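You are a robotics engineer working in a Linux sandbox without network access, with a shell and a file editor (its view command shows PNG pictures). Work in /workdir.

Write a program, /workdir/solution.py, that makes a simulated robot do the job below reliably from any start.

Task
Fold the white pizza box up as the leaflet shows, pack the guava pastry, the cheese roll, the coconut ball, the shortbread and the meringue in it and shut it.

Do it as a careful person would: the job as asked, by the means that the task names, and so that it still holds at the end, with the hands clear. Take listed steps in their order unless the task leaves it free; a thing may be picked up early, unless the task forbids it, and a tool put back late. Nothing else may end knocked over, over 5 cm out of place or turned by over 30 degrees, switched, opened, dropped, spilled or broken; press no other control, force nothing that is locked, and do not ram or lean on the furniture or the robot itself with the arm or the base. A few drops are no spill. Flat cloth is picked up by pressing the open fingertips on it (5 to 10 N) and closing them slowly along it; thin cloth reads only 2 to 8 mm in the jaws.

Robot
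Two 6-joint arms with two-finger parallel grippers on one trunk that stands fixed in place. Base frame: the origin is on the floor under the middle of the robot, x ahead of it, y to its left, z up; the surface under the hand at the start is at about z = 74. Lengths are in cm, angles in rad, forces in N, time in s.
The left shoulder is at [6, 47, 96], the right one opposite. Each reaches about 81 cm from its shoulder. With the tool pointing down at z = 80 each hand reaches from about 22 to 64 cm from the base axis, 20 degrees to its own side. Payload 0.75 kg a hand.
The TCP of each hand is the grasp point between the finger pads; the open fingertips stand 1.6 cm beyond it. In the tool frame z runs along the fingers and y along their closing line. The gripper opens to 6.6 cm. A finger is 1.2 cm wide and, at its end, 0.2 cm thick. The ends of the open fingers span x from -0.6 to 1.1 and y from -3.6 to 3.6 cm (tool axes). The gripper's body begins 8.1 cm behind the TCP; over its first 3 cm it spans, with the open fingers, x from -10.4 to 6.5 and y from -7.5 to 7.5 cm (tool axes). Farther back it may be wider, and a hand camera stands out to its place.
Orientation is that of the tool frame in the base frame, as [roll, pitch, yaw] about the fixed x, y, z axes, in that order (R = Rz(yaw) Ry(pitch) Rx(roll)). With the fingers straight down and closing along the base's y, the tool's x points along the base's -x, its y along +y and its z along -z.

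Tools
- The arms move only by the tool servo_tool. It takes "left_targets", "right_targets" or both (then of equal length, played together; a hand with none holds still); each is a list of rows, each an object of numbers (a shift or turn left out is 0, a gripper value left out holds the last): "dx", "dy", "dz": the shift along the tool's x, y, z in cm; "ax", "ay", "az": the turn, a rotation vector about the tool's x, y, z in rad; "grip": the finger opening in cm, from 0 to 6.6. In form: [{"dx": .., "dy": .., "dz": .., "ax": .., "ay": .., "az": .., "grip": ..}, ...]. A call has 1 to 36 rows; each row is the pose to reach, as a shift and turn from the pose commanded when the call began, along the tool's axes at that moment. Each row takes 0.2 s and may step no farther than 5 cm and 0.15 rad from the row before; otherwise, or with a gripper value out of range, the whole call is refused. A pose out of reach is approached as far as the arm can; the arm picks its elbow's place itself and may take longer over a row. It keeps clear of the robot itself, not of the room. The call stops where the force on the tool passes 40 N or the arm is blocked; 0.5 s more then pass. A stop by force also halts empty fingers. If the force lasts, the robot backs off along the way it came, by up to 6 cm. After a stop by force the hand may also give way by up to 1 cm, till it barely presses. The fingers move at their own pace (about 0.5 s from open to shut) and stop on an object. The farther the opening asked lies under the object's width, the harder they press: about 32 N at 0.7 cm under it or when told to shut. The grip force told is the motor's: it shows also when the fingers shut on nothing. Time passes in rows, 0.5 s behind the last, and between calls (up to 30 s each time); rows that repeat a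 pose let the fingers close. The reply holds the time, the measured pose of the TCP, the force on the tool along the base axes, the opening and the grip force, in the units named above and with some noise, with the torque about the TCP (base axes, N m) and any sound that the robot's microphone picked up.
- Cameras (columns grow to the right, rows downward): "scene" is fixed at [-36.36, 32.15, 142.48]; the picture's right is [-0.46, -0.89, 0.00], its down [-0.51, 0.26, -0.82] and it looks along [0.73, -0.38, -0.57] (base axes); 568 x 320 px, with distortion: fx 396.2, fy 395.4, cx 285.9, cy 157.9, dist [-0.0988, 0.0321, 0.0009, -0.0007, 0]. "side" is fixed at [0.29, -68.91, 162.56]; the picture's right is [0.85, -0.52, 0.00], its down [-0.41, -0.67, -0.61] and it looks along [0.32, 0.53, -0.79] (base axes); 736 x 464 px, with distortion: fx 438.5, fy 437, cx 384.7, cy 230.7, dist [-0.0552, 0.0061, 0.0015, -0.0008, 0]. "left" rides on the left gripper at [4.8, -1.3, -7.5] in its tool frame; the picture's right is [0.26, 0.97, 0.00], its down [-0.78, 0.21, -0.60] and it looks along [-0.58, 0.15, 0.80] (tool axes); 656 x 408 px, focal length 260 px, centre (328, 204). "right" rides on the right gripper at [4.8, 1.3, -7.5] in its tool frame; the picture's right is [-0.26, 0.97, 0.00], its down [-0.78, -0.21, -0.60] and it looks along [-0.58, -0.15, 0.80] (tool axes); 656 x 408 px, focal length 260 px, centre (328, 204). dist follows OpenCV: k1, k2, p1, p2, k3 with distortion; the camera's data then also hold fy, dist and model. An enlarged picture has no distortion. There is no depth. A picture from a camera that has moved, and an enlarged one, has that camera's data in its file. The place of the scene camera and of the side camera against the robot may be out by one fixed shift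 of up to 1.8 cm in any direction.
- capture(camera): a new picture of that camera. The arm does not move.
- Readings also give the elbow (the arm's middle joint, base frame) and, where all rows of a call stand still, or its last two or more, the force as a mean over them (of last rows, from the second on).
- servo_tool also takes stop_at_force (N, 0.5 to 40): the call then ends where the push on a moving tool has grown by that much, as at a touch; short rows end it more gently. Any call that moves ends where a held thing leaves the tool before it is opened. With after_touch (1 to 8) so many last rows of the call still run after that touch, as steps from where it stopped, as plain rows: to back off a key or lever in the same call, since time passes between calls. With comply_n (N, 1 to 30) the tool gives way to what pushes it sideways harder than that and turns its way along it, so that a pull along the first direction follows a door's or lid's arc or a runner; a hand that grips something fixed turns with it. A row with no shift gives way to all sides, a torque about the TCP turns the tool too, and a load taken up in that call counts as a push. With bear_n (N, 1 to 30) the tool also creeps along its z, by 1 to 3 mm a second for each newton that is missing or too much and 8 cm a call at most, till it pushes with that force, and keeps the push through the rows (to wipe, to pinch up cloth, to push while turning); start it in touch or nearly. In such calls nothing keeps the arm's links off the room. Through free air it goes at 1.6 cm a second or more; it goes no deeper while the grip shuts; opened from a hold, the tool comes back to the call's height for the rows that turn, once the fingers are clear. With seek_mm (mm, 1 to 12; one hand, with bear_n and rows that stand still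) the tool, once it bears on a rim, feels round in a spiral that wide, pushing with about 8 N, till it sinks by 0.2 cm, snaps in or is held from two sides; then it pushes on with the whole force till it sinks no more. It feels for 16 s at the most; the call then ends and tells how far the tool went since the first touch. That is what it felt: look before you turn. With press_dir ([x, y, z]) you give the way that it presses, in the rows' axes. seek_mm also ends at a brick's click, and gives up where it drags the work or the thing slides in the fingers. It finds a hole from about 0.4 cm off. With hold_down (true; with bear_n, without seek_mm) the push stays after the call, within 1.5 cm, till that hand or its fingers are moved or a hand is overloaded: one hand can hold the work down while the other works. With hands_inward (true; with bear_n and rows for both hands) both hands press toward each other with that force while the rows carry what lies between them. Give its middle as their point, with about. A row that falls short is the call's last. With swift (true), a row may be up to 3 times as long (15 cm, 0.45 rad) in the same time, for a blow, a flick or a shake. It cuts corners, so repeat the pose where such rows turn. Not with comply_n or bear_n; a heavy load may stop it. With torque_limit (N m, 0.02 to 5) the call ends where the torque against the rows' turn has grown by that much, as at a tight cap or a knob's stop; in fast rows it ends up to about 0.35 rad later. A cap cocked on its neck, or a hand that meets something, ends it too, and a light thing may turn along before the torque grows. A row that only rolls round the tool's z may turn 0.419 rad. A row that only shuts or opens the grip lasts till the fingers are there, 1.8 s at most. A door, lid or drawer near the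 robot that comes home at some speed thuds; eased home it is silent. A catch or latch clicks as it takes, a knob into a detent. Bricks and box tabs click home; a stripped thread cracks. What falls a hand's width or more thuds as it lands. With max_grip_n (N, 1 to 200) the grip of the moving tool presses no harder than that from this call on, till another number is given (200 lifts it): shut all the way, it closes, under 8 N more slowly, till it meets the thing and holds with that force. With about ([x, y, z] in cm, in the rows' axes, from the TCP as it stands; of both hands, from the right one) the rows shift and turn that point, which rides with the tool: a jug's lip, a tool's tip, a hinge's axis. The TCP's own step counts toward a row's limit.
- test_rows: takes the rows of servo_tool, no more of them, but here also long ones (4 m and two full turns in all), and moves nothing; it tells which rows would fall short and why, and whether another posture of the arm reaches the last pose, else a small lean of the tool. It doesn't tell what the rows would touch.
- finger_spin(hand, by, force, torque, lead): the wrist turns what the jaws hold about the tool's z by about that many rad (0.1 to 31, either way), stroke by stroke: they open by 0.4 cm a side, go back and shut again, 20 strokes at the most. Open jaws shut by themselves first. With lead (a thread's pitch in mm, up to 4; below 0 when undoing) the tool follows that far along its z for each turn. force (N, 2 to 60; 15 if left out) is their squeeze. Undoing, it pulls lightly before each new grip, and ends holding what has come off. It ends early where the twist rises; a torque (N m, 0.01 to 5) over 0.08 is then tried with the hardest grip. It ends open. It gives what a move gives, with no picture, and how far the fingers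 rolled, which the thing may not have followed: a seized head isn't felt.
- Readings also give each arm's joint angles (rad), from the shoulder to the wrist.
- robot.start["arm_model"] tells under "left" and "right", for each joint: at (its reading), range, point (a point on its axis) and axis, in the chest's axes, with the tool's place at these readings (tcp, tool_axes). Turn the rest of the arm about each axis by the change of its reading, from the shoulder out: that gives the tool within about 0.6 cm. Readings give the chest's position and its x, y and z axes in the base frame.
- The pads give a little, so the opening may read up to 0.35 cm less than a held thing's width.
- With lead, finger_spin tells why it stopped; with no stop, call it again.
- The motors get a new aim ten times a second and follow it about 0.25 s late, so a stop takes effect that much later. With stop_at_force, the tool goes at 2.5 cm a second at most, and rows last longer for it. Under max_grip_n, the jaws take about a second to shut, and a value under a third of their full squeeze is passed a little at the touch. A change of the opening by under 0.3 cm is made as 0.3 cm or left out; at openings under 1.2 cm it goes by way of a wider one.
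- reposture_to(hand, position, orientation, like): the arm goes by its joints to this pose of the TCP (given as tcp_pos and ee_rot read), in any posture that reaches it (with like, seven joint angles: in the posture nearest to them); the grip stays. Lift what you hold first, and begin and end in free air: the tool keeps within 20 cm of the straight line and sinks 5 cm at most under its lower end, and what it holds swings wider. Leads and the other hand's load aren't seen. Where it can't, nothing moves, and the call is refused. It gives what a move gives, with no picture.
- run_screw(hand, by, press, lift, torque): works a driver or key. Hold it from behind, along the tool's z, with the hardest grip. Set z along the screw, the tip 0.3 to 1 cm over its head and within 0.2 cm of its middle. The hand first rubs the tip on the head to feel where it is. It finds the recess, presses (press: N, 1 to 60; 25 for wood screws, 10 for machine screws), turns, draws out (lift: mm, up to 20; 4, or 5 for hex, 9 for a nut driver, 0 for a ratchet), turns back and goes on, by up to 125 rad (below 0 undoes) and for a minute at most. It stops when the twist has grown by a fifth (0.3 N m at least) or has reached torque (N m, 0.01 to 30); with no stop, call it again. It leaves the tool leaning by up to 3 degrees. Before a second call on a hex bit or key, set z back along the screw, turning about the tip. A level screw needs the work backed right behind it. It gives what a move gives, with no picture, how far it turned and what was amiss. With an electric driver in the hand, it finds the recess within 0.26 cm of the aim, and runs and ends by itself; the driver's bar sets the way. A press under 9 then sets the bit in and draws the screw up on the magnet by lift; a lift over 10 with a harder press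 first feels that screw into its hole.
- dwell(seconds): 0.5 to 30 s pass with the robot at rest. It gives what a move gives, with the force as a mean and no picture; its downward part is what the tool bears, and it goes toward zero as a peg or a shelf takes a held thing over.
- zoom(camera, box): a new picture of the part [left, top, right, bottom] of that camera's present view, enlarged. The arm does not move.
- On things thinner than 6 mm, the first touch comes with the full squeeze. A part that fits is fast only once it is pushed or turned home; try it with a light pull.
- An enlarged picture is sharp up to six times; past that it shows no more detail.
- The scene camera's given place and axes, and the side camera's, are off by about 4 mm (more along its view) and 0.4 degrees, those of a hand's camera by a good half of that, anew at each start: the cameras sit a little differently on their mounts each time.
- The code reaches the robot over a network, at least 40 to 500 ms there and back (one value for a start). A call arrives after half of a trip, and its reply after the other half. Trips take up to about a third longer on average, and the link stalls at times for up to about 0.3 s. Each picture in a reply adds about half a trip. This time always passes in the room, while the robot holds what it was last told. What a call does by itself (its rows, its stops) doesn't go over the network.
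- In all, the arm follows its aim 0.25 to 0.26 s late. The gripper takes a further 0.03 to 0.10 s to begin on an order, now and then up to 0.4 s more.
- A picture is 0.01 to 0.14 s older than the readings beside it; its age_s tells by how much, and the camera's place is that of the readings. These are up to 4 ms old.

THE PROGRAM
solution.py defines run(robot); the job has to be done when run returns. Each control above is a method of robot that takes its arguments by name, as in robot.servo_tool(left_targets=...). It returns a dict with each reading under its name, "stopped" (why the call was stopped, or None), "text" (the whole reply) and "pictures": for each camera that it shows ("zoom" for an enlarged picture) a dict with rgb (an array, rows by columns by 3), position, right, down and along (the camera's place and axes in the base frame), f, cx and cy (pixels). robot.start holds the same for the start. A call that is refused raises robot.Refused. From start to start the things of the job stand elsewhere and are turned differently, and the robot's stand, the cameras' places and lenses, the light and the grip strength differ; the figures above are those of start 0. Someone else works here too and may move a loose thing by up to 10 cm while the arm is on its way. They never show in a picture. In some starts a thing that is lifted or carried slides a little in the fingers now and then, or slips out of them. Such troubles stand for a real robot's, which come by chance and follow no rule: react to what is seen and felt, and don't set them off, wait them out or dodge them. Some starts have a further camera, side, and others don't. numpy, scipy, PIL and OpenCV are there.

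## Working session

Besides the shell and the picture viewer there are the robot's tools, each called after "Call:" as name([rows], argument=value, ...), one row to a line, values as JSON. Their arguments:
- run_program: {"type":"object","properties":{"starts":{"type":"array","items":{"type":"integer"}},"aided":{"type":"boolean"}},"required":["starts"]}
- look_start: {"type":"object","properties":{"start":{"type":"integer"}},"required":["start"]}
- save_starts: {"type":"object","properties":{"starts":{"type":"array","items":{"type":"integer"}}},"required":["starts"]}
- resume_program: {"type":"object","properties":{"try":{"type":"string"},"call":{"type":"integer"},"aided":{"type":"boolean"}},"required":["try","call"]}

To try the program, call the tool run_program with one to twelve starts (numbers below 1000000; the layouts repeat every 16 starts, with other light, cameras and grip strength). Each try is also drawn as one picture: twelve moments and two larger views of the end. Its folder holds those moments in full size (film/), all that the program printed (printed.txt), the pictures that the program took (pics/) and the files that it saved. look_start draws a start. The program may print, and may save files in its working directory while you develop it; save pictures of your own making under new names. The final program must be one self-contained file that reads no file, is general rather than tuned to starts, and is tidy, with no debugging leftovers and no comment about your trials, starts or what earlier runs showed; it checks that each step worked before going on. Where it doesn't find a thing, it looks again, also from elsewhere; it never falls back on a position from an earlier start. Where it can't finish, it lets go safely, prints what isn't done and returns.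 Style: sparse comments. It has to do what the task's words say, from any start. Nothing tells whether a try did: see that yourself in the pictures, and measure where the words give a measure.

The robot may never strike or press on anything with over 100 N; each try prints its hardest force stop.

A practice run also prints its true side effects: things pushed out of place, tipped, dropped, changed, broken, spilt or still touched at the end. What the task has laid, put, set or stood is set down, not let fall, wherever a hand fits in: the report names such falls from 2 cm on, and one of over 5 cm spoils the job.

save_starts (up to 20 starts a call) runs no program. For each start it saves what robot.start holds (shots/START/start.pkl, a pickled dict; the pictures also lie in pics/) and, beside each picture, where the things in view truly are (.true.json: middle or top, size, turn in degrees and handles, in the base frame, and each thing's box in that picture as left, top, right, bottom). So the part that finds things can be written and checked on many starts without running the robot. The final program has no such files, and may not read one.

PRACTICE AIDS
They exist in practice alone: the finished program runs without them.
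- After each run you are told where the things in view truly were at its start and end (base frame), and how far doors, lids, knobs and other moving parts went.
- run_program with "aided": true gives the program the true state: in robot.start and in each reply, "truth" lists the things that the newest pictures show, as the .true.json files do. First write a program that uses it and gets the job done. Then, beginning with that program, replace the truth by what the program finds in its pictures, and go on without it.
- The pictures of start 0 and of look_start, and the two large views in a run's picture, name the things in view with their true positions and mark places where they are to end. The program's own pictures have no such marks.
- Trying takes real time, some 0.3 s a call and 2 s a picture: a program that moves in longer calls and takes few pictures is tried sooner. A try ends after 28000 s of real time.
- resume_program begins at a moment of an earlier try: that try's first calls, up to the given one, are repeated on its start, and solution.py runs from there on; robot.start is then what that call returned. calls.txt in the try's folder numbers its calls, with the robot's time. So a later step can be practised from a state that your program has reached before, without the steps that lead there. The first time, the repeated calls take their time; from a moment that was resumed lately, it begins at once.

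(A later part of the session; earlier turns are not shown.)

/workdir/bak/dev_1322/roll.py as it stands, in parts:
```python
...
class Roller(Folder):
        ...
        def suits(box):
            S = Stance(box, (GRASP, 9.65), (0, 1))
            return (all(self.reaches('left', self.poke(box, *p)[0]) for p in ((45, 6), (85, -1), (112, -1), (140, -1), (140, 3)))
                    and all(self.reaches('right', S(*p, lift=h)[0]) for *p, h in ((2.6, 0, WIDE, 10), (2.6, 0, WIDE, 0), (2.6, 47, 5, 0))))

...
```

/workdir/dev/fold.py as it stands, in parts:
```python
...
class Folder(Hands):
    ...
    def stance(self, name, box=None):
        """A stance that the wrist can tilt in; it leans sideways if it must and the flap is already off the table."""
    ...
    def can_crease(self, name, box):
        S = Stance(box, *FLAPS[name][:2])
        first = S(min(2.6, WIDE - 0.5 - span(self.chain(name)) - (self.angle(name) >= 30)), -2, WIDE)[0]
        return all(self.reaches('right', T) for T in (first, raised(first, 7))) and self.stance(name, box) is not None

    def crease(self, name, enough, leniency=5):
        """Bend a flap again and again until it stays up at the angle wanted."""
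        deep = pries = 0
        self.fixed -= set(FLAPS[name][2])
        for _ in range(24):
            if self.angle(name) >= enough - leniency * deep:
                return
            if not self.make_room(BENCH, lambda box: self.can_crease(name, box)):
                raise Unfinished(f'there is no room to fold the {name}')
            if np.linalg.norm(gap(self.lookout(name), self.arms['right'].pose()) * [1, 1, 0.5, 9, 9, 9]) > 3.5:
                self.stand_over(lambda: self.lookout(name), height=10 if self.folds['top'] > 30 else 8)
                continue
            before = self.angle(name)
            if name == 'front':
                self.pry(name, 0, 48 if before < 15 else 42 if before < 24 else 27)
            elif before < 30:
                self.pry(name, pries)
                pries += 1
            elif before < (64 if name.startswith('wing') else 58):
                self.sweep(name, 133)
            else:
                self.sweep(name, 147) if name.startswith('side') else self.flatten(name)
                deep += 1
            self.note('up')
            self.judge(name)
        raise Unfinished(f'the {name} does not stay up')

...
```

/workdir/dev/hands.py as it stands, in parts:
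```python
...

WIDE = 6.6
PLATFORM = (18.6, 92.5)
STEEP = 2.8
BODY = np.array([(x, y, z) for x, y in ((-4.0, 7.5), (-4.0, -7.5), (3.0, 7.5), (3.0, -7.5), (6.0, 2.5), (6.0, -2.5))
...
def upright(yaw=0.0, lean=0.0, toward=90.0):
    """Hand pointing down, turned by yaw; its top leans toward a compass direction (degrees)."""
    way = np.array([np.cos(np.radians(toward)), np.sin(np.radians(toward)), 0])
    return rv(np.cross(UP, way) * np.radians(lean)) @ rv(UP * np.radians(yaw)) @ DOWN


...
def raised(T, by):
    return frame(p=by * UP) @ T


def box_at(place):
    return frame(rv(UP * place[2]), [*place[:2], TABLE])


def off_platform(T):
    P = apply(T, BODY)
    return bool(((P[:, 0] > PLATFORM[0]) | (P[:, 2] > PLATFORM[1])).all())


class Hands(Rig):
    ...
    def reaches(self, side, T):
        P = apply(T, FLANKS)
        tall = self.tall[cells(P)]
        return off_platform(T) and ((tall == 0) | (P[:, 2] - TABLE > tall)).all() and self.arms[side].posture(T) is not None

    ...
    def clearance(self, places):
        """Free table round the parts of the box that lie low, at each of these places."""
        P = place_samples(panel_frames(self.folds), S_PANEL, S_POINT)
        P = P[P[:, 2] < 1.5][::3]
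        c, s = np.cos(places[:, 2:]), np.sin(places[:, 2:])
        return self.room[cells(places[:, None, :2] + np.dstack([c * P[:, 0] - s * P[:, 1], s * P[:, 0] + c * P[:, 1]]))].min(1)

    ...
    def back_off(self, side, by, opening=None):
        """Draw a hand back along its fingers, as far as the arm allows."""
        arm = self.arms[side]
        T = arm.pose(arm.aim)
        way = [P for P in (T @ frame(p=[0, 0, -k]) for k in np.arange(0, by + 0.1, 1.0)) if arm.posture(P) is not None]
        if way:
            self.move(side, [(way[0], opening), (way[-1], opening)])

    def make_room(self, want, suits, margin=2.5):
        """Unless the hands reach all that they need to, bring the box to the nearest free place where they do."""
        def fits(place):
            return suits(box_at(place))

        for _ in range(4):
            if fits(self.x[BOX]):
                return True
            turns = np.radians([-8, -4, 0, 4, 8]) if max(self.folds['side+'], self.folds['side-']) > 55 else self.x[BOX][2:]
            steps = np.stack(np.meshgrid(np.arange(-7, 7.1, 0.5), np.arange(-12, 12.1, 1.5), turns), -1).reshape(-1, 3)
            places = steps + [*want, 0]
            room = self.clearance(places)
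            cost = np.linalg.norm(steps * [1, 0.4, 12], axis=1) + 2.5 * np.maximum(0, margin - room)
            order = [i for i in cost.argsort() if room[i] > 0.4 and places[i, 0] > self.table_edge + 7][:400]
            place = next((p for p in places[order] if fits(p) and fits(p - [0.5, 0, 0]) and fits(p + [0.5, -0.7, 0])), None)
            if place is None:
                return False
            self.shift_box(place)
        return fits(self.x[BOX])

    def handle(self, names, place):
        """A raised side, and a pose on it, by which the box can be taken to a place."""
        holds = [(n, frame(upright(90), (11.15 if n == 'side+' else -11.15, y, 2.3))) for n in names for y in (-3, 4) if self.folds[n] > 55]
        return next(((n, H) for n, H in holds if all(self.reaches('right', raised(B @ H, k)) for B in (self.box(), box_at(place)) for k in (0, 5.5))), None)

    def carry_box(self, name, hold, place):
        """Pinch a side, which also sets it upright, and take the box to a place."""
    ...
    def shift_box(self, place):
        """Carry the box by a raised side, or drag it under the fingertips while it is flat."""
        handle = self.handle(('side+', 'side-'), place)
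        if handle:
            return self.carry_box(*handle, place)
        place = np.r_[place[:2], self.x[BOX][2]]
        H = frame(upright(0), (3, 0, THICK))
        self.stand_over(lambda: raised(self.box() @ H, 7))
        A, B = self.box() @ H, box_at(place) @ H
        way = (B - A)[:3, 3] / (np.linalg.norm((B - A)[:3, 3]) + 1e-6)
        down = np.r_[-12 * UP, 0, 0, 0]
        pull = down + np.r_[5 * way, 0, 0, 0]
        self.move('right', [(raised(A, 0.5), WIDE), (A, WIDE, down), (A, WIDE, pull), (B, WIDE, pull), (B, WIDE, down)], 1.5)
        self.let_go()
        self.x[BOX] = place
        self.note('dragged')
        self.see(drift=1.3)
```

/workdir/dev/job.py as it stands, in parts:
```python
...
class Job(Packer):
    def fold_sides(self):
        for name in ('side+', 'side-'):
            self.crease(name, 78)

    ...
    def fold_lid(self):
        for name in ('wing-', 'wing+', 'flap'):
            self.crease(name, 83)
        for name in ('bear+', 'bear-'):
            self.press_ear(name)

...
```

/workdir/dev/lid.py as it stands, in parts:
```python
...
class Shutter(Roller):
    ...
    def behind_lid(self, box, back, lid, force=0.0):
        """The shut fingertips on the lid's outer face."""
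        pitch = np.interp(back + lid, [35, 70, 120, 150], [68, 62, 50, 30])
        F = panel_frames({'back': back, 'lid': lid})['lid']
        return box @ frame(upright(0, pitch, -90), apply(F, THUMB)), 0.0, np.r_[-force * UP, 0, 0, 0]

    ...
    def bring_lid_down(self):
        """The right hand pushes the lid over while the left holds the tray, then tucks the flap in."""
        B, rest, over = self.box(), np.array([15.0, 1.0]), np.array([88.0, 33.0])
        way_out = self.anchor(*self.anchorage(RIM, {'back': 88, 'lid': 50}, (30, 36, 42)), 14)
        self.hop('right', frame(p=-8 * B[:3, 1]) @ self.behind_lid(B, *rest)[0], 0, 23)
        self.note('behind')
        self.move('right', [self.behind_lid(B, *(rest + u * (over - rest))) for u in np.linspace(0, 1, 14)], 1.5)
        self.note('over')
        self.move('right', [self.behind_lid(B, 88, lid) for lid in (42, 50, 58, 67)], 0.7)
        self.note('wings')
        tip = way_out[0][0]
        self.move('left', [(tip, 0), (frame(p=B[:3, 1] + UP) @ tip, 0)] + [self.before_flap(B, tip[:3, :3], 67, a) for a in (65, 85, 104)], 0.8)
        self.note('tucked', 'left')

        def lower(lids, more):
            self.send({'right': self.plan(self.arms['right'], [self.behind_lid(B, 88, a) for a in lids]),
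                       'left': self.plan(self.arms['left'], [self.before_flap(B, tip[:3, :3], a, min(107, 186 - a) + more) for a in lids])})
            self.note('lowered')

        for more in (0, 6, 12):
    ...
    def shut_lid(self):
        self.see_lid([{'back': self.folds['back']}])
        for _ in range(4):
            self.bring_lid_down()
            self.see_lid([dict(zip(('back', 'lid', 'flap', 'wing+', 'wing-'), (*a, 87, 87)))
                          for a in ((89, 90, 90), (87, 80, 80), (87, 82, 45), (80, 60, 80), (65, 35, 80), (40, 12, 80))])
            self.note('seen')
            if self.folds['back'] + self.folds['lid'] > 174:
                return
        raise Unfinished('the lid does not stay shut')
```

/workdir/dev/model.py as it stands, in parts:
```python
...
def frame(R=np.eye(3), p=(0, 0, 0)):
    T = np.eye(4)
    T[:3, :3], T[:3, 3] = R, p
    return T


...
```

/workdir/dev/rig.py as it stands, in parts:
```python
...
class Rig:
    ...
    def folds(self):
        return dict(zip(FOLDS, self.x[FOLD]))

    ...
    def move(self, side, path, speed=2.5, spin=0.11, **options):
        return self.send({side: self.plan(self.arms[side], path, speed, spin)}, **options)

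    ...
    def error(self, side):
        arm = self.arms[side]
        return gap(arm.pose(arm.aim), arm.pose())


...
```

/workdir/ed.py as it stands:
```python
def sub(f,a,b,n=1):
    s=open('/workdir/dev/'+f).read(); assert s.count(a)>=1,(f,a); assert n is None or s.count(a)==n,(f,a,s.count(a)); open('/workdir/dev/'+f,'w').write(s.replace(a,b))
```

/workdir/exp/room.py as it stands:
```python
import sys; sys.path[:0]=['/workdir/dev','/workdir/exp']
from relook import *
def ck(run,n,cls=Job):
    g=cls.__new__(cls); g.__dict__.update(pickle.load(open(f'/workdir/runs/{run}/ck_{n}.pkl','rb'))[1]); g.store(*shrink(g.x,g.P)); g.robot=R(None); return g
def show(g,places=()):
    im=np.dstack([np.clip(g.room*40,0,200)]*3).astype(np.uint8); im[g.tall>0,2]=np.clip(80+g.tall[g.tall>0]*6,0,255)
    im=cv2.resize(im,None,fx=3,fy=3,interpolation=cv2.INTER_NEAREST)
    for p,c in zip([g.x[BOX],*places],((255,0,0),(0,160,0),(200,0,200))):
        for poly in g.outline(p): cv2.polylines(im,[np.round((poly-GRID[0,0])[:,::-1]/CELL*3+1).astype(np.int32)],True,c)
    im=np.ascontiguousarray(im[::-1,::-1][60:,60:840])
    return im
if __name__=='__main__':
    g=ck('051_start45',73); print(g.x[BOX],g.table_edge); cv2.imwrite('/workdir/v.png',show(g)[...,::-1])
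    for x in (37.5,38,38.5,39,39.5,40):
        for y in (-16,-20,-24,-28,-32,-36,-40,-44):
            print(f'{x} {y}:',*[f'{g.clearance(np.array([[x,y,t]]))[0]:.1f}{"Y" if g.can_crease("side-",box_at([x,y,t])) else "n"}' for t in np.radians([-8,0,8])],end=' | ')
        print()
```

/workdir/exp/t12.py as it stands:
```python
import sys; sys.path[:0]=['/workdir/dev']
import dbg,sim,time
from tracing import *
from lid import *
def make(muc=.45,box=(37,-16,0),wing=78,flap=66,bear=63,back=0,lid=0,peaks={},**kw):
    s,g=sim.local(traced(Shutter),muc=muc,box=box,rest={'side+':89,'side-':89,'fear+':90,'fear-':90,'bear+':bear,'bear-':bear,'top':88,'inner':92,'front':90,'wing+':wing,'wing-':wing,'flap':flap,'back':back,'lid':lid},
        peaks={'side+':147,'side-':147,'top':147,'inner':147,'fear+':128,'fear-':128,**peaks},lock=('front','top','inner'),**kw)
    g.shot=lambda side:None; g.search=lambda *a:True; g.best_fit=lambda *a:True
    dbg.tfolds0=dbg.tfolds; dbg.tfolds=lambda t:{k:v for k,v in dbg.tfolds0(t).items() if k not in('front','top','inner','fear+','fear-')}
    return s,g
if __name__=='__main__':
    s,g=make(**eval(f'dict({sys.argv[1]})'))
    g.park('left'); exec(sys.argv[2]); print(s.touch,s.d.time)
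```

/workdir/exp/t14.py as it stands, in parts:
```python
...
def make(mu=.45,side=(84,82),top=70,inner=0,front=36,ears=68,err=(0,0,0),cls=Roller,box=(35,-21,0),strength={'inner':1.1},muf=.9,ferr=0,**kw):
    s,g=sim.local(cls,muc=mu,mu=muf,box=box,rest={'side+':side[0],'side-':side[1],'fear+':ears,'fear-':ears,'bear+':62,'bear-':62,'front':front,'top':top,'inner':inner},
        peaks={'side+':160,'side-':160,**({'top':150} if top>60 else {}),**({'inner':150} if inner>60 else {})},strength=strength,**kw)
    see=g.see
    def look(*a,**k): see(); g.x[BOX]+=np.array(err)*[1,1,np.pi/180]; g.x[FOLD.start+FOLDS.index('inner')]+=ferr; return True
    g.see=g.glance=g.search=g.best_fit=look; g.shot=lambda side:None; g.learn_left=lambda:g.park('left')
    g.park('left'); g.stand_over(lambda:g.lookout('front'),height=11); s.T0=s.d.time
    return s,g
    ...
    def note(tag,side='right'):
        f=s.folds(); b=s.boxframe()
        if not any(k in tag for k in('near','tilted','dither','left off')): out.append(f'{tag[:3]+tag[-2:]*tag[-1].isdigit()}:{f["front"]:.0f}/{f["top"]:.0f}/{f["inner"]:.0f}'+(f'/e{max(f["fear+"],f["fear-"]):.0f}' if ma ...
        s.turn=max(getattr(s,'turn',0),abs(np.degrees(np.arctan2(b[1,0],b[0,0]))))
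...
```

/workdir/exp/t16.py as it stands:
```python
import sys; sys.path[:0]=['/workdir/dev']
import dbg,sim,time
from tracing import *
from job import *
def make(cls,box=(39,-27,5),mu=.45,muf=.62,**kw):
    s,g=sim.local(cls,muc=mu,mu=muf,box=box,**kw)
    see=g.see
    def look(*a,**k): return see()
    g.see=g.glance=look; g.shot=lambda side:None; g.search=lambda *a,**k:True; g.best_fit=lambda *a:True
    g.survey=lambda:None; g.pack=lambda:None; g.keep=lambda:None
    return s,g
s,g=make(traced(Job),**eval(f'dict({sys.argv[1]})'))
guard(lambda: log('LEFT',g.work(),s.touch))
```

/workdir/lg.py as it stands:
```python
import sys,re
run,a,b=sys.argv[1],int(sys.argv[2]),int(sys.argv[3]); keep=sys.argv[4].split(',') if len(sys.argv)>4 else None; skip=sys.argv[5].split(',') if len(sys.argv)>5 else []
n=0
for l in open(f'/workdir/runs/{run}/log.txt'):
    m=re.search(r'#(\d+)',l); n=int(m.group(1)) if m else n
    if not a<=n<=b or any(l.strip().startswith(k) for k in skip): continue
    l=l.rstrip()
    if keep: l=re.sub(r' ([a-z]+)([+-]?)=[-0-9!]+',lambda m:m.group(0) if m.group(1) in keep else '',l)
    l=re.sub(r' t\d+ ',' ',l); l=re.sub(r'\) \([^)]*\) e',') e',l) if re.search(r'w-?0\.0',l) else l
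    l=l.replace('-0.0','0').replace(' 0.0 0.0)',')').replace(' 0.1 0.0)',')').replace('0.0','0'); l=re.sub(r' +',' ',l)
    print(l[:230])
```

```bash
cd /workdir; cat > /tmp/e1.py <<'E'
import sys; sys.path.insert(0,'/workdir')
from ed import sub
sub('job.py',"""        for name in ('wing-', 'wing+', 'flap'):
            self.crease(name, 83)
""","""        for name in ('wing-', 'wing+'):
            self.crease(name, 86, 2)
        self.crease('flap', 64)
""")
sub('fold.py',"elif before < (64 if name.startswith('wing') else 58):","elif before < (58 if name in ('top', 'side+', 'side-') else 64):")
sub('lid.py',"for a in (65, 85, 104)], 0.8)","for a in (55, 70, 87, 104)], 0.8)")
sub('fold.py',"""        return all(self.reaches('right', T) for T in (first, raised(first, 7))) and self.stance(name, box) is not None""",
"""        if not all(self.reaches('right', T) for T in (first, raised(first, 7))):
            return False
        S = self.stance(name, box)
        return S is not None and off_platform(S(4.2, S.most, 2.4)[0])""")
E
python3 /tmp/e1.py; python3 lg.py 051_start36 570 700 back,lid,flap,wing | head -60; python3 lg.py 051_start45 1 200 side | cut -c1-170 | head -70
```

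```text
 spot r #570
DONE packing the pastries #570 r (-4.1 -17.8 14.2) (-8.3 -22.9 14.1) e(0 0.1 0.2) F(1 1 3) w6.58/0 box(32.3 -11.2 2.0) wing-=36 lid=8 flap=77 back=21 wing+=83
 ok r #572 n306 s0.93 u1 at(31.7 -12.0 0.5) off(-0.6 -0.8 -1.5) back=21 flap=78
anchor (-90, 30, 90) #574 l (-0.2 9.2 5.3) e(0.3 0.1 -0.1) F(0 2 19) w07/0 box(32.3 -11.2 2.0)
behind #575 r (0.2 -35.6 4.3) e(0.2 0.2 -0.6) F(-3 1 4) w00/24 box(32.3 -11.2 2.0) flap=77 lid=8
over #576 r (0 -3.0 17.4) e(0 -0.1 0.4) F(-4 -4 1) w00/25 box(32.3 -11.2 2.0) lid=28 flap=77 wing+=83 wing-=36
wings #577 r (0.1 2.7 11.8) e(0.1 0 0.6) F(-5 -7 2) w00/25 box(32.3 -11.2 2.0) lid=61 flap=77 wing+=87 wing-=26
tucked #578 l (-0.2 8.2 9.4) e(0.2 0.2 -0.2) F(-5 9 1) w06/0 box(32.3 -11.2 2.0) flap=98 lid=61 wing+=87 wing-=26
lowered #579 r (0.4 4.1 7.8) e(0.4 0.1 0.9) F(-4 -6 2) w00/26 box(32.5 -11.4 1.0) flap=96 lid=78 wing+=87
lowered #580 r (-0.2 2.9 11.0) e(-0.2 -0.1 0.3) F(5 5 -4) w00/25 box(32.5 -11.8 1.0) flap=92 lid=67 wing+=87 wing-=20
lowered #581 r (0.6 3.9 8.2) e(0.6 -0.1 1.2) F(-6 -14 14) w00/25 box(33.1 -11.8 1.0) flap=90 lid=78 wing+=87
lowered #582 r (0.2 2.6 10.8) e(0.2 -0.3 0.2) F(5 4 -4) w00/26 box(33.0 -12.2 1.0) flap=92 lid=69 wing+=87 wing-=18
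lowered #583 r (0.8 3.6 8.2) e(0.8 -0.4 1.3) F(-7 -19 16) w00/26 box(33.2 -12.1 1.0) flap=88 lid=79 wing+=87
lowered #584 r (0.1 2.5 10.8) e(0.1 -0.4 0.1) F(6 4 -5) w00/24 box(33.1 -12.4 1.0) flap=92 lid=70 wing+=87 wing-=17
pressed #586 r (0.7 4.8 7.8) e(0.7 0.7 2.1) F(-1 -4 24) w00/25 box(33.7 -11.2 0) lid=82 flap=72 wing+=87 wing-=2
shut #588 r (-0.1 -1.4 25.6) (-0.1 -7.1 22.4) e(-0.1 -0.4 0.3) F(0 -0 -4) w6.57/0 box(33.2 -11.9 1.0) flap=59 lid=51 wing+=83
 NO r #591 n374 s0.65 u3 at(32.7 -12.6 -0.3) off(-0.5 -0.7 -1.3) back=67 lid=33!51 flap=78!59 wing+=87!83 wing-=86!20
 NO r #591 n245 s0.56 u3 at(32.5 -13.5 -0.2) off(-0.7 -1.6 -1.2) back=86 lid=92!51 flap=50!59 wing+=87!83 wing-=87!20
 NO r #591 n113 s08 u2 at(56.8 -35.4 -0.2) off(23.6 -23.5 -1.2) back=90 lid=91!51 flap=90!59 wing+=87!83 wing-=87!20
 NO r #593 n33 s0.26 u1 at(25.6 -11.0 -39.4) off(-7.6 0.9 -40.4) back=84!52 lid=82!51 flap=80!59 wing+=87!83 wing-=87!20
 NO r #595 n46 s0.34 u1 at(30.6 -15.2 15.0) off(-2.6 -3.3 14.0) back=82!52 lid=62!51 flap=81!59 wing+=87!83 wing-=87!20
 NO r #597 n82 s0.41 u1 at(32.6 -13.9 -0.5) off(-0.6 -2.0 -1.5) back=75!52 lid=59!51 flap=80!59 wing+=87!83 wing-=87!20
 NO r #599 n74 s0.31 u1 at(29.1 -13.8 -0.4) off(-4.1 -1.9 -1.4) back=64!52 lid=34!51 flap=80!59 wing+=87!83 wing-=87!20
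 NO r #601 n42 s0.14 u2 at(33.7 -16.3 -44.6) off(0.5 -4.4 -45.6) back=86!52 lid=79!51 flap=80!59 wing+=87!83 wing-=85!20
TROUBLE shutting the lid: Unfinished('the box is not to be seen') #601 r (-5.9 0.3 29.2) (-6.0 -6.2 29.2) e(-0.2 0 0.2) F(-3 -6 -3) w6.57/0 box(33.2 -11.9 1.0) flap=59 wing-=20 lid=51 wing+=83 back=52
 NO r #605 n100 s0.16 u6 at(62.8 -8.9 50.8) off(29.6 3.0 49.8) back=21!52 lid=8!51 flap=78!59 wing-=36!20
 NO r #607 n81 s0.15 u2 at(57.9 2.2 53.4) off(24.7 14.1 52.4) back=21!52 lid=8!51 flap=78!59 wing-=36!20
 NO r #609 n109 s0.15 u0 at(52.7 -16.9 46.8) off(19.5 -5.0 45.8) back=20!52 lid=8!51 flap=78!59 wing-=37!20
 NO r #611 n44 s05 u1 at(9.9 7.4 48.4) off(-23.3 19.3 47.4) back=21!52 lid=9!51 flap=78!59 wing-=37!20
 NO r #613 n129 s0.13 u2 at(32.7 -16.3 41.4) off(-0.5 -4.4 40.4) back=21!52 lid=9!51 flap=78!59 wing-=37!20
TROUBLE shutting the lid: Unfinished('the box is not to be seen') #613 r (-5.8 0.6 29.2) (-5.9 -5.9 29.2) e(-0.1 0.3 0.2) F(-3 -6 -4) w6.57/0 box(33.2 -11.9 1.0) flap=59 wing-=20 lid=51 wing+=83 back=52
 NO r #617 n111 s0.19 u1 at(58.2 -14.6 41.6) off(25.0 -2.7 40.6) back=21!52 lid=8!51 flap=78!59 wing-=37!20
 NO r #619 n89 s0.15 u3 at(58.2 1.8 54.0) off(25.0 13.7 53.0) back=21!52 lid=8!51 flap=78!59 wing-=36!20
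 NO r #621 n101 s0.12 u1 at(52.7 -16.9 46.7) off(19.5 -5.0 45.7) back=20!52 lid=8!51 flap=78!59 wing-=36!20
 NO r #623 n48 s05 u0 at(10.8 8.4 45.6) off(-22.4 20.3 44.6) back=21!52 lid=9!51 flap=78!59 wing-=37!20
 NO r #625 n115 s0.13 u2 at(32.3 -14.5 47.2) off(-0.9 -2.6 46.2) back=21!52 lid=8!51 flap=78!59 wing-=37!20
TROUBLE shutting the lid: Unfinished('the box is not to be seen') #625 r (-5.9 0.4 29.1) (-5.9 -6.2 29.1) e(-0.2 0 0.1) F(-4 -6 -4) w6.57/0 box(33.2 -11.9 1.0) flap=59 wing-=20 lid=51 wing+=83 back=52
LEFT ['shutting the lid']
end 14:40:16 2706 cpu 199
 ok r #2 n234 s0.97 u2 at(27.9 -24.3 12.9) off(-0.3 0.2 4.9)
 ok r #4 n167 s1.00 u2 at(27.8 -24.1 9.8) off(-0.4 0.4 1.8)
survey #4 r (7.2 -6.0 21.9) (5.8 -12.4 21.8) e(-0.1 0 -0.1) F(1 0 3) w6.61/0 box(28.2 -24.5 8.0)
 ok r #6 n216 s0.99 u2 at(28.0 -24.0 9.8) off(-0.2 0.5 1.8)
survey #6 r (4.3 -15.0 16.8) (10.9 -16.1 16.8) e(0 0.3 -0.2) F(-6 0 -1) w6.61/0 box(28.2 -24.5 8.0)
 ok r #8 n108 s0.92 u1 at(27.9 -23.8 9.9) off(-0.3 0.7 1.9)
survey #8 r (-0.8 1.7 12.3) (5.2 0.8 9.7) e(0.1 0 0) F(-5 -2 1) w6.61/0 box(28.2 -24.5 8.0)
 ok r #10 n305 s0.99 u1 at(27.9 -23.7 10) off(-0.3 0.8 2.0)
survey #10 r (17.7 10.7 16.8) (11.3 11.7 15.3) e(0.3 0 0) F(-6 -5 -0) w6.61/0 box(28.2 -24.5 8.0)
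 ok r #12 n99 s1.00 u0 at(27.9 -23.7 9.9) off(-0.3 0.8 1.9)
survey #12 r (7.6 7.6 9.9) (6.4 1.1 9.9) e(0 0.1 -0.1) F(6 5 -2) w6.61/0 box(28.2 -24.5 8.0)
DONE finding the box #12 r (7.6 7.6 9.9) (6.4 1.1 9.9) e(0 0.1 -0.1) F(6 5 -2) w6.61/0 box(28.2 -24.5 8.0)
 ok r #14 n113 s0.94 u0 at(27.8 -23.7 9.8) off(-0.4 0.8 1.8)
close #15 r (9.8 -0.1 0.2) (16.0 -0.1 0) e(0.3 -0.1 0) F(11 2 11) w6.21/10 box(28.2 -24.5 8.0)
tilt #16 r (9.5 0 0.3) (12.0 0 2.6) e(-0.9 0 -0.8) F(5 3 17) w3.33/0 box(27.6 -24.5 8.0) side+=16
up #17 r (9.5 -0.1 7.2) (16.1 -0.1 7.2) e(-0.1 -0.1 -0.1) F(2 1 -4) w6.58/0 box(27.4 -24.7 8.0) side+=16
 ok r #19 n107 s0.94 u0 at(27.0 -23.8 9.4) off(-0.4 0.9 1.4) side+=16
close #20 r (9.3 -1.5 0.2) (15.6 -1.5 0.1) e(0.1 0 -0.1) F(10 2 10) w6.29/5 box(27.4 -24.7 8.0) side+=17
tilt #21 r (8.9 -1.4 0.3) (12.5 -1.4 3.7) e(-0.3 0.1 -0.1) F(4 -1 22) w4.93/6 box(27.0 -24.6 7.0) side+=80
up #22 r (8.9 -1.5 7.2) (15.4 -1.4 7.2) e(-0.1 0 -0.1) F(-1 1 -4) w6.53/0 box(25.9 -24.9 8.0) side+=39
 ok r #24 n146 s0.90 u3 at(25.7 -24.2 9.4) off(-0.2 0.7 1.4) side+=42
sweep 2.7 133 #26 r (8.4 0 0.4) (9.7 0 1.8) e(0 0 -0.1) F(6 2 17) w1.91/0 box(25.7 -24.9 8.0) side+=132
up #27 r (8.5 0 7.3) (15.1 0 7.3) e(0.1 0 0) F(-1 -1 -4) w6.61/0 box(25.1 -25.0 8.0) side+=71
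 ok r #29 n97 s0.92 u2 at(24.7 -24.3 9.2) off(-0.4 0.7 1.2) side+=71
sweep 4.2 147 #30 r (7.0 0.1 0.4) (8.7 0.1 2.3) e(0) F(7 3 13) w2.52/5 box(25.0 -25.0 8.0) side+=139 right hand out of reach, approached as far as the arm can: row 33 (ro
up #32 r (5.8 -0.8 5.9) (12.4 -0.7 5.6) e(-1.2 -0.8 -1.5) F(-1 0 -4) w6.61/0 box(23.9 -26.0 8.0) side+=29
 ok r #34 n94 s0.93 u4 at(23.6 -25.2 9.4) off(-0.3 0.8 1.4) side+=31
sweep 2.1 133 #36 r (8.5 0 0.3) (9.5 0 1.4) e(-0.5 0 -0.2) F(5 0 18) w1.51/0 box(23.1 -26.1 8.0) side+=129
up #37 r (9.2 0 7.4) (15.8 0 7.3) e(0.2 0 0.1) F(-1 -1 -3) w6.58/0 box(22.6 -26.2 8.0) side+=65
 NO r #39 n82 s0.13 u1 at(24.5 -25.2 10) off(1.9 1.0 2.0) side+=51!65
 ok r #39 n110 s0.91 u2 at(22.2 -25.5 9.6) off(-0.4 0.7 1.6) side+=64
sweep 4.2 147 #40 r (5.7 0 0.3) (9.7 -0.1 2.0) e(0) F(6 0 8) w4.32/1 box(21.9 -26.3 8.0) side+=117 right hand out of reach, approached as far as the arm can: row 25 (row 
up #42 r (7.1 0.6 8.0) (13.6 0.7 8.2) e(0.1 0.6 0.8) F(-1 0 -4) w6.55/0 box(19.3 -26.2 10) side+=68
 NO r #44 n42 s0.11 u0 at(22.3 -24.9 10.7) off(3.0 1.3 0.7) side+=86!68
 NO r #44 n55 s0.29 u3 at(20.5 -25.2 11.4) off(1.2 1.0 1.4) side+=79!68
 ok r #44 n107 s0.95 u2 at(18.9 -25.6 11.7) off(-0.4 0.6 1.7) side+=67
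sweep 4.2 147 #45 r (6.6 0 0.3) (11.3 0 1.1) e(0) F(7 2 14) w4.73/0 box(19.3 -26.2 10) side+=97 right hand out of reach, approached as far as the arm can: row 18 (row 18:
up #47 r (7.5 0.2 7.9) (14.1 0.2 8.1) e(0.6 0.2 0.7) F(-2 0 -4) w6.61/0 box(15.9 -27.0 12.0) side+=68
 NO r #49 n35 s0.12 u0 at(18.8 -25.7 13.2) off(2.9 1.3 1.2) side+=87!68
 ok r #49 n78 s0.82 u5 at(16.6 -26.2 13.7) off(0.7 0.8 1.7) side+=97!68
TROUBLE folding the sides up: Unfinished('there is no room to fold the side-') #49 r (11.0 -0.3 8.3) (17.6 -0.5 8.3) e(0) F(-6 -3 0) w6.61/0 box(15.9 -27.0 12.0) side+=68
 NO r #54 n102 s0.24 u6 at(65.6 -20.6 20.2) off(49.7 6.4 8.2) side+=97!68
 NO r #56 n101 s0.17 u1 at(62.2 -20.6 46.8) off(46.3 6.4 34.8) side+=97!68
 NO r #58 n65 s0.21 u3 at(63.9 -27.2 50.8) off(48.0 -0.2 38.8) side+=97!68
 NO r #60 n65 s09 u3 at(62.7 -26.2 56.0) off(46.8 0.8 44.0) side+=97!68
 ok r #62 n289 s0.99 u7 at(15.6 -26.4 13.9) off(-0.3 0.6 1.9) side+=67
 ok r #64 n145 s1.00 u0 at(15.6 -26.5 13.7) off(-0.3 0.5 1.7)
carried box #67 r (7.6 -3.0 7.2) (14.2 -3.0 7.1) e(-0.3 0 -0.7) F(-2 0 -5) w6.58/0 box(35.5 -34.2 -2.0) side+=68
 ok r #68 n165 s0.93 u4 at(35.6 -33.3 0) off(0.1 0.9 2.0) side+=70
sweep 4.2 147 #70 r (6.9 0 0.4) (8.5 0 2.2) e(0) F(9 -0 22) w2.38/2 box(35.5 -34.2 -2.0) side+=143
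up #71 r (6.8 0 7.2) (13.5 0 7.2) e(-0.1 0 -0.1) F(-1 -0 -4) w6.61/0 box(35.1 -34.1 -2.0) side+=80
 ok r #73 n133 s0.92 u0 at(35.1 -33.2 -0.3) off(0 0.9 1.7) side+=80
TROUBLE folding the sides up: Unfinished('there is no room to fold the side-') #73 r (9.1 -0.1 8.3) (15.7 0 8.3) e(0 0 0) F(-7 -1 0) w6.61/0 box(35.1 -34.1 -2.0) side+=80
 ok r #78 n333 s0.97 u0 at(35.1 -33.2 -0.3) off(0 0.9 1.7)
TROUBLE folding the sides up: Unfinished('there is no room to fold the side-') #78 r (-5.1 8.5 28.9) (-5.1 1.9 28.9) e(0 0 0) F(-3 -4 -4) w6.61/0 box(35.1 -34.1 -2.0) sid
LEFT ['folding the sides up', 'folding the ears in', 'raising the front wall', 'rolling the front wall in', 'creasing the wings and the flap', 'raising the lid', 'packing
end 14:01:49 448 cpu 26
```

```bash
cd /workdir; cat > /tmp/e1.py <<'E'
import sys; sys.path.insert(0,'/workdir')
from ed import sub
sub('hands.py',"np.arange(-12, 12.1, 1.5), turns)","np.arange(-19.5, 12.1, 1.5), turns)")
sub('hands.py',"self.table_edge + 7][:400]","self.table_edge + 7][:2000]")
E
python3 /tmp/e1.py; cat > /tmp/t.py <<'E'
import sys; sys.path[:0]=['/workdir/dev','/workdir/exp']
from room import *
import time
for n,name in ((12,'side+'),(73,'side-')):
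    g=ck('051_start45',n)
    def sh(place): print('shift',place.round(2),g.clearance(place[None]),g.handle(('side+','side-'),place) is not None); g.x[BOX]=place
    g.shift_box=sh
    t=time.time(); print(g.x[BOX],g.make_room(BENCH,lambda b:g.can_crease(name,b)),time.time()-t)
E
python3 /tmp/t.py
```

```text
shift [ 34.   -35.     0.17] [2.7] False
[ 34.   -35.     0.17] True 0.1874227523803711
shift [ 40.5  -39.5    0.07] [1.] False
[ 40.5  -39.5    0.07] True 0.3921332359313965
```

```bash
cd /workdir; cat > /tmp/e1.py <<'E'
import sys; sys.path.insert(0,'/workdir')
from ed import sub
sub('hands.py',"""            return suits(box_at(place))

""","""            return suits(box_at(place))

        def good(place):
            return (all(fits(place + slip) for slip in ((0, 0, 0), (-0.5, 0, 0), (0.5, -0.7, 0)))
                    and (self.handle(SIDES, place) or (place[2] == self.x[BOX][2] and self.foothold(place) is not None)))

""")
sub('hands.py',"""            turns = np.radians([-8, -4, 0, 4, 8]) if max(self.folds['side+'], self.folds['side-']) > 55 else self.x[BOX][2:]
""","""            turns = [self.x[BOX][2], *np.radians([-8, -4, 0, 4, 8] if max(map(self.folds.get, SIDES)) > 55 else [])]
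""")
sub('hands.py',"""            place = next((p for p in places[order] if fits(p) and fits(p - [0.5, 0, 0]) and fits(p + [0.5, -0.7, 0])), None)
""","""            place = next(filter(good, places[order]), None)
""")
sub('hands.py',"""    def handle(self, names, place):""","""    def can_take(self, hold, place):
        return all(self.reaches('right', raised(B @ hold, k)) for B in (self.box(), box_at(place)) for k in (0, 5.5))

    def handle(self, names, place):""")
sub('hands.py',"""        return next(((n, H) for n, H in holds if all(self.reaches('right', raised(B @ H, k)) for B in (self.box(), box_at(place)) for k in (0, 5.5))), None)
""","""        return next(((n, H) for n, H in holds if self.can_take(H, place)), None)

    def foothold(self, place):
        \"\"\"A pose on the base by which the box can be dragged to a place.\"\"\"
        return next((H for H in (frame(upright(0), (x, 0, THICK)) for x in (3, 0, -3)) if self.can_take(H, place)), None)
""")
sub('hands.py',"""        handle = self.handle(('side+', 'side-'), place)
        if handle:
            return self.carry_box(*handle, place)
        place = np.r_[place[:2], self.x[BOX][2]]
        H = frame(upright(0), (3, 0, THICK))
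""","""        handle = self.handle(SIDES, place)
        if handle:
            return self.carry_box(*handle, place)
        H = self.foothold(place)
""")
sub('hands.py',"WIDE = 6.6\n","WIDE = 6.6\nSIDES = ('side+', 'side-')\n")
sub('job.py',"for name in ('side+', 'side-'):","for name in SIDES:")
sub('fold.py',"name in ('top', 'side+', 'side-')","name in ('top', *SIDES)")
E
python3 /tmp/e1.py; python3 /tmp/t.py
```

```text
shift [ 34.   -35.     0.17] [2.7] False
[ 34.   -35.     0.17] True 0.1963186264038086
shift [ 40.5 -45.5  -0. ] [0.5] False
[ 40.5 -45.5  -0. ] True 2.062938928604126
```

```bash
cd /workdir; cat > /tmp/e1.py <<'E'
import sys; sys.path.insert(0,'/workdir')
from ed import sub
sub('hands.py',"""            return (all(fits(place + slip) for slip in ((0, 0, 0), (-0.5, 0, 0), (0.5, -0.7, 0)))
                    and (self.handle(SIDES, place) or (place[2] == self.x[BOX][2] and self.foothold(place) is not None)))
""","""            way = self.clearance(np.linspace(self.x[BOX], place, 6))
            return (way.min() >= min(way[0], 0.4) and all(fits(place + slip) for slip in ((0, 0, 0), (-0.5, 0, 0), (0.5, -0.7, 0)))
                    and (self.handle(SIDES, place) or self.foothold(place) is not None))
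""")
sub('hands.py',"""            turns = [self.x[BOX][2], *np.radians([-8, -4, 0, 4, 8] if max(map(self.folds.get, SIDES)) > 55 else [])]
""","""            turns = [self.x[BOX][2], *np.radians([-8, -4, 0, 4, 8] if max(map(self.folds.get, SIDES)) > 55 else [])]
""")
sub('hands.py',"""(B, WIDE, pull), (B, WIDE, down)], 1.5)""","""(B, WIDE, pull), (B, WIDE, down)], 1.5, 0.04)""")
E
python3 /tmp/e1.py; python3 /tmp/t.py
```

```text
shift [ 34.   -35.     0.17] [2.7] False
[ 34.   -35.     0.17] True 0.1906580924987793
shift [ 40.5  -39.5    0.07] [1.] False
[ 40.5  -39.5    0.07] True 0.6708226203918457
```

```bash
cd /workdir; python3 lg.py 051_start35 730 748 back,lid,flap,wing | cut -c1-190; echo; python3 lg.py 051_start46 509 522 back,lid,flap,wing | cut -c1-190; echo;  python3 lg.py 051_start41 600 612 back,lid,flap,wing | cut -c1-190
```

```text
 spot r #730
DONE packing the pastries #730 r (-3.6 -17.8 14.3) (-7.6 -23.1 14.2) e(0.3 0.1 0.3) F(0 0 3) w6.57/0 box(31.9 -10.4 1.0) wing-=83 flap=83 lid=13 back=18 wing+=82
 ok r #732 n331 s0.97 u4 at(32.0 -11.0 -0.5) off(0.1 -0.6 -1.5) back=19 flap=83
anchor (-90, 30, 90) #734 l (-0.2 9.3 5.2) e(0.2 0.2 -0.2) F(-1 3 18) w03/0 box(31.9 -10.4 1.0)
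behind #735 r (0.7 -35.9 5.1) e(0.7 -0.2 0.1) F(-3 2 3) w00/26 box(31.9 -10.4 1.0) flap=83 lid=13
over #736 r (0.2 -3.3 17.0) e(0.2 -0.4 0) F(-5 -5 0) w00/26 box(31.9 -10.4 1.0) lid=33 flap=83 wing+=81 wing-=83
wings #737 r (0.7 0.9 16.0) e(0) F(2 -0 4) w00/0 box(32.3 -10.2 1.0 0.9 5.0) lid=42 flap=83 wing+=80 wing-=84 stopped in row 11 (right hand): the force on the tool passed its limit at 42 N (
tucked #738 l (1.0 7.5 12.7) e(1.5 -0.5 3.1) F(-4 7 0) w03/0 box(32.0 -8.8 -3.0) flap=83 lid=40 wing+=80 wing-=83
lowered #739 r (2.1 3.7 15.3) e(0) F(1 0 3) w03/1 box(33.2 -6.2 -3.0) flap=116 lid=42 wing+=79 wing-=84 stopped in row 6 (right hand): the force on the tool passed its limit at 40 N (the rea
pressed #741 r (2.5 4.5 14.6) e(0) F(3 2 -2) w00/0 box(33.8 -4.5 -6.0) lid=41 flap=83 wing+=78 wing-=84 stopped in row 12 (right hand): the force on the tool passed its limit at 40 N (the re
shut #743 r (0 -1.2 25.3) (0 -6.9 22.0) e(0 -0.1 0) F(1 -0 -4) w6.57/0 box(34.2 -3.1 -9.0) flap=83 lid=25 wing-=83
 NO r #746 n87 s0.28 u2 at(32.4 -11.1 -1.4) off(-1.8 -8.0 7.6) back=87!42 lid=83!20 flap=51!83 wing+=87!77 wing-=88!83
 NO r #746 n95 s0.28 u2 at(32.8 -11.3 -1.6) off(-1.4 -8.2 7.4) back=88!42 lid=85!20 flap=90!83 wing+=87!77 wing-=88!83
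 NO r #746 n119 s0.18 u5 at(31.3 -25.8 -8.5) off(-2.9 -22.7 0.5) back=94!42 lid=84!20 flap=43!83 wing+=87!77 wing-=82
 NO r #748 n86 s0.20 u2 at(40 -16.2 -10) off(5.8 -13.1 -1.0) back=87!42 lid=79!20 flap=80 wing+=87!77 wing-=85

 ok r #509 n314 s0.84 u0 at(32.1 -14.3 0) off(1.1 -0.1 0)
 spot r #509 sho* (27.2 -10.7 0) m04 e(-0.1 0) | che* (37.3 -12.4 0) m0.10 e(-0.1 -0.1) | coc* (25.9 -18.5 0) m05 e(-0.1 -0.1) | gua* (31.9 -18.7 0) m03 e(-0.1 0.1) | mer* (32.6 -11.2 0) m06
DONE packing the pastries #509 r (-2.0 -5.2 18.9) (4.1 -2.8 18.9) e(-0.1 -0.1 0.1) F(-5 -3 -0) w6.57/0 box(31.0 -14.2 0) back=18 lid=13
 ok r #511 n286 s0.98 u1 at(32.2 -14.2 -0.3) off(1.2 0 -0.3) back=16 flap=100!84 wing-=80
anchor (-90, 30, 90) #513 l (-0.6 8.9 5.4) e(-0.1 -0.2 0.1) F(-4 7 18) w00/7 box(31.0 -14.2 0)
behind #514 r (0.6 -36.1 5.3) e(0.6 -0.3 0.4) F(-3 3 4) w00/0 box(31.0 -14.2 0) flap=84 lid=13
over #515 r (0.1 -3.1 16.7) e(0.1 -0.2 -0.3) F(-3 -3 2) w00/0 box(31.0 -14.2 0) lid=37 flap=84 wing+=83 wing-=82
wings #516 r (1.8 0.3 14.9) e(0) F(2 -3 6) w00/0 box(32.6 -13.3 3.0) lid=42 flap=84 wing+=83 wing-=82 stopped in row 11 (right hand): the force on the tool passed its limit at 49 N (the read
tucked #517 l (0.9 7.5 13.1) e(1.4 -0.5 3.5) F(-3 8 -0) w00/7 box(32.6 -13.3 3.0) flap=84 lid=42 wing+=83 wing-=82
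lowered #518 r (1.7 3.1 14.7) e(0) F(1 1 0) w00/0 box(33.0 -10.4 1.0) flap=119 lid=43 wing+=83 wing-=82 stopped in row 6 (right hand): the force on the tool passed its limit at 40 N (the rea
pressed #520 r (2.6 4.4 13.7) (2.6 4.2 13.6) e(0) F(1 -1 5) w0.17/1 box(33.8 -8.1 -1.0) lid=43 flap=84 wing+=83 wing-=81 back=90 stopped in row 12 (right hand): the force on the tool passed 
shut #522 r (-0.2 -1.4 26.1) (-0.2 -7.0 22.7) e(-0.2 -0.3 0.7) F(-1 0 -3) w6.60/0 box(33.7 -6.0 -5.0) flap=83 lid=22 wing-=81

 ok r #600 n313 s0.93 u1 at(31.9 -9.9 5.0) off(0.7 -0.4 0) back=15!19 wing-=38
 spot r #600 sho* (31.6 -13.9 0) m02 e(0 0) | coc* (39.6 -13.5 0) m06 e(-0.1 0.1) | che* (31.3 -6.0 93) m0.11 e(0 0) | gua* (24.8 -8.0 18) m04 e(0 0.1) | mer* (38.0 -6.5 0) m08 e(-0.1 0)
DONE packing the pastries #600 r (-4.9 -1.0 18.1) (0.1 -5.3 18.1) e(0.1 -0.4 -0.7) F(-4 -6 -1) w6.60/0 box(31.2 -9.5 5.0) back=19
 ok r #602 n336 s0.96 u0 at(32.0 -9.7 4.5) off(0.8 -0.2 -0.5) back=16!19 lid=17!11 wing-=39!36
anchor (-90, 30, 90) #604 l (-0.4 9.1 5.3) e(0.1 0 -0.1) F(-2 3 18) w00/6 box(31.3 -9.5 5.0)
behind #605 r (0.4 -36.0 5.1) e(0.4 -0.3 0.1) F(-3 2 2) w00/17 box(31.3 -9.5 5.0) flap=85 lid=11
over #606 r (0.2 -3.2 16.9) e(0.2 -0.3 -0.2) F(-5 -4 2) w00/16 box(31.3 -9.5 5.0) lid=31 flap=85 wing+=36 wing-=36
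wings #607 r (0.7 2.6 11.6) e(0.7 -0.1 0.5) F(-3 -4 6) w00/16 box(31.8 -9.7 7.0 0.5 3.0) lid=62 flap=85 wing+=24 wing-=22
tucked #608 l (-0.3 8.3 9.6) e(0.2 0.2 0) F(-3 9 1) w00/6 box(31.7 -9.3 7.0 0.2 1.0) flap=102 lid=63 wing+=23 wing-=21
lowered #609 r (1.1 3.5 7.1) e(1.1 -0.5 0.1) F(-1 -5 5) w00/16 box(32.3 -9.6 7.0) flap=104 lid=81
pressed #611 r (0.6 3.3 5.0) e(0.6 -0.8 -0.7) F(5 3 5) w00/17 box(32.2 -9.7 7.0) lid=90 flap=91
```

```bash
cd /workdir; cat > /tmp/e1.py <<'E'
import sys; sys.path.insert(0,'/workdir')
from ed import sub
sub('lid.py',"""        self.move('right', [self.behind_lid(B, 88, lid) for lid in (42, 50, 58, 67)], 0.7)
        self.note('wings')
        tip = way_out[0][0]
""","""        for lid in (47, 67):
            entered = self.move('right', [self.behind_lid(B, 88, a) for a in np.linspace(lid - 13, lid, 3)], 0.7)
            self.note('wings')
            if not entered or self.error('right')[2] > 1.2:
                self.move('right', [self.behind_lid(B, *(rest + u * (over - rest))) for u in np.linspace(1, 0.35, 9)], 2)
                self.back_off('right', 4)
                self.move('left', way_out)
                return
        tip = way_out[0][0]
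""")
sub('lid.py',"""((89, 90, 90), (87, 80, 80), (87, 82, 45), (80, 60, 80), (65, 35, 80), (40, 12, 80))])""",
"""((89, 90, 90), (87, 80, 80), (87, 82, 45), (80, 60, 70), (65, 40, 70), (52, 50, 65), (45, 32, 70), (42, 18, 70))])""")
E
python3 /tmp/e1.py; cd /tmp; time timeout 550 python3 /workdir/exp/t16.py "box=(39,-27,5)" > /tmp/t16.out 2>&1; grep -E "DONE|TROUBLE|LEFT|Error|Trace" /tmp/t16.out | cut -c1-260; tail -5 /tmp/t16.out | cut -c1-300
```

```text
DONE finding the box #0 t0 r (-5.8 16.2 24.5) (-6.4 9.6 24.7) e(0.0 0.0 0.0) F(0 0 0) w6.60/0 box(39.0 -27.0 5.0 0.0 0.0) 
DONE folding the sides up #57 t196 r (-15.4 -0.0 8.3) (-8.8 -0.0 8.3) e(-0.0 -0.0 0.0) F(8 5 -5) w6.60/0 box(42.5 -29.1 -0.4 0.0 0.0) side+=67 side-=68
DONE folding the ears in #73 t241 r (-8.5 12.5 7.9) (-9.7 6.0 7.3) e(-0.0 0.0 0.0) F(-2 -2 -7) w6.60/0 box(42.8 -29.0 -0.3 0.0 0.0) side+=67 side-=68 fear+=67 fear-=62 bear+=65 bear-=58
DONE raising the front wall #119 t395 r (0.1 10.0 10.3) (0.1 3.4 10.3) e(0.0 -0.0 -0.0) F(-10 -6 3) w6.60/0 box(42.3 -33.1 1.6 0.0 0.0) front=40 top=63 side+=69 side-=68 fear+=66 fear-=64 bear+=64 bear-=58
    guard(lambda: log('LEFT',g.work(),s.touch))
TypeError: make.<locals>.<lambda>() got an unexpected keyword argument 'least'
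    if not self.best_fit([self.shot('right')], self.rivals(bent + [self.curls(0)[0] | {'front': a} for a in (35, 60)]), least=15):
           ~~~~~~~~~~~~~^^^^^^^^^^^^^^^^^^^^^^^^^^^^^^^^^^^^^^^^^^^^^^^^^^^^^^^^^^^^^^^^^^^^^^^^^^^^^^^^^^^^^^^^^^^^^^^^^^^^^^^^^
TypeError: make.<locals>.<lambda>() got an unexpected keyword argument 'least'

end 15:41:13 85 cpu 84
real	1m25.190s
user	1m24.352s
sys	0m0.168s
```

```bash
cd /tmp; sed -i 's/g.best_fit=lambda \*a:True/g.best_fit=look/' /workdir/exp/t16.py /workdir/exp/t12.py; sed -i 's/g.best_fit=look/g.best_fit=g.glance=g.see/' /workdir/exp/t12.py; time timeout 570 python3 /workdir/exp/t16.py "box=(39,-27,5)" > /tmp/t16.out 2>&1; grep -E "DONE|TROUBLE|LEFT|Error|Trace" /tmp/t16.out | cut -c1-260; tail -5 /tmp/t16.out | cut -c1-300
```

```text
DONE finding the box #0 t0 r (-5.8 16.2 24.5) (-6.4 9.6 24.7) e(0.0 0.0 0.0) F(0 0 0) w6.60/0 box(39.0 -27.0 5.0 0.0 0.0) 
DONE folding the sides up #57 t196 r (-15.4 -0.0 8.3) (-8.8 -0.0 8.3) e(-0.0 -0.0 0.0) F(8 5 -5) w6.60/0 box(42.5 -29.1 -0.4 0.0 0.0) side+=67 side-=68
DONE folding the ears in #73 t241 r (-8.5 12.5 7.9) (-9.7 6.0 7.3) e(-0.0 0.0 0.0) F(-2 -2 -7) w6.60/0 box(42.8 -29.0 -0.3 0.0 0.0) side+=67 side-=68 fear+=67 fear-=62 bear+=65 bear-=58
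DONE raising the front wall #119 t395 r (0.1 10.0 10.3) (0.1 3.4 10.3) e(0.0 -0.0 -0.0) F(-10 -6 3) w6.60/0 box(42.3 -33.1 1.6 0.0 0.0) front=40 top=63 side+=69 side-=68 fear+=66 fear-=64 bear+=64 bear-=58
DONE rolling the front wall in #196 t547 r (-3.0 8.2 17.0) (-3.0 1.6 17.0) e(-0.0 0.0 -0.0) F(9 10 2) w6.60/0 box(35.2 -21.0 -3.2 0.0 0.0) front=89 top=93 inner=86 side+=89 side-=89 fear+=89 fear-=89 bear+=64 bear-=58
DONE creasing the wings and the flap #276 t811 r (-4.4 -6.8 7.3) (-8.2 -12.2 7.9) e(0.0 0.0 0.0) F(-3 -0 -7) w6.60/0 box(44.5 -25.2 4.6 0.0 0.0) front=89 top=96 inner=83 flap=66 side+=89 side-=89 fear+=89 fear-=89 bear+=79 bear-=76 wing+=94 wing-=92
DONE raising the lid #290 t855 r (-2.0 -2.7 27.0) (-2.0 -9.3 27.0) e(0.0 -0.0 -0.0) F(9 10 6) w6.60/0 box(31.9 -9.6 0.2 0.0 0.0) front=89 top=93 inner=86 back=12 lid=21 flap=67 side+=89 side-=89 fear+=89 fear-=89 bear+=79 bear-=78 wing+=94 wing-=92
DONE packing the pastries #290 t855 r (-2.0 -2.7 27.0) (-2.0 -9.3 27.0) e(0.0 -0.0 -0.0) F(9 10 6) w6.60/0 box(31.9 -9.6 0.2 0.0 0.0) front=89 top=93 inner=86 back=12 lid=21 flap=67 side+=89 side-=89 fear+=89 fear-=89 bear+=79 bear-=78 wing+=94 wing-=92
TROUBLE shutting the lid: Unfinished('the lid does not stay shut') #347 t1019 r (-5.8 4.1 27.0) (-5.8 -2.5 27.0) e(-0.0 0.0 -0.0) F(-7 -11 -6) w6.60/0 box(31.3 -15.3 3.5 0.0 0.0) front=89 top=96 inner=83 back=20 lid=50 flap=70 side+=89 side-=89 fear+=89 fear-=
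TROUBLE shutting the lid: Unfinished('the lid does not stay shut') #407 t1189 r (-5.8 4.1 27.0) (-5.8 -2.5 27.0) e(-0.0 0.0 -0.0) F(-7 -10 -5) w6.60/0 box(30.6 -18.1 4.7 0.0 0.0) front=89 top=96 inner=83 back=20 lid=50 flap=70 side+=89 side-=89 fear+=89 fear-=
TROUBLE shutting the lid: Unfinished('the lid does not stay shut') #467 t1361 r (-5.8 4.0 27.0) (-5.8 -2.6 27.0) e(-0.0 0.0 -0.0) F(-7 -9 -5) w6.60/0 box(30.1 -20.9 5.9 0.0 0.0) front=89 top=96 inner=83 back=20 lid=50 flap=70 side+=89 side-=89 fear+=89 fear-=8
LEFT ['shutting the lid'] {('leftdcam', 'rightpalm'): np.float64(1.9), ('rightpalm', 'lid'): np.float64(0.4)}
seen      #467 t1361 r (-5.8 4.0 27.0) (-5.8 -2.6 27.0) e(-0.0 0.0 -0.0) F(-7 -9 -5) w6.60/0 box(30.1 -20.9 5.9 0.0 0.0) front=89 top=96 inner=83 back=20 lid=50 flap=70 side+=89 side-=89 fear+=89 fear-=89 bear+=86 bear-=86 wing+=93 wing-=93
shutting the lid: the lid does not stay shut
TROUBLE shutting the lid: Unfinished('the lid does not stay shut') #467 t1361 r (-5.8 4.0 27.0) (-5.8 -2.6 27.0) e(-0.0 0.0 -0.0) F(-7 -9 -5) w6.60/0 box(30.1 -20.9 5.9 0.0 0.0) front=89 top=96 inner=83 back=20 lid=50 flap=70 side+=89 side-=89 fear+=89 fear-=89 bear+=86 bear-=86 wing+=93 wing-=93
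LEFT ['shutting the lid'] {('leftdcam', 'rightpalm'): np.float64(1.9), ('rightpalm', 'lid'): np.float64(0.4)}
end 15:45:25 244 cpu 240
real	4m5.002s
user	4m0.055s
sys	0m0.416s
```

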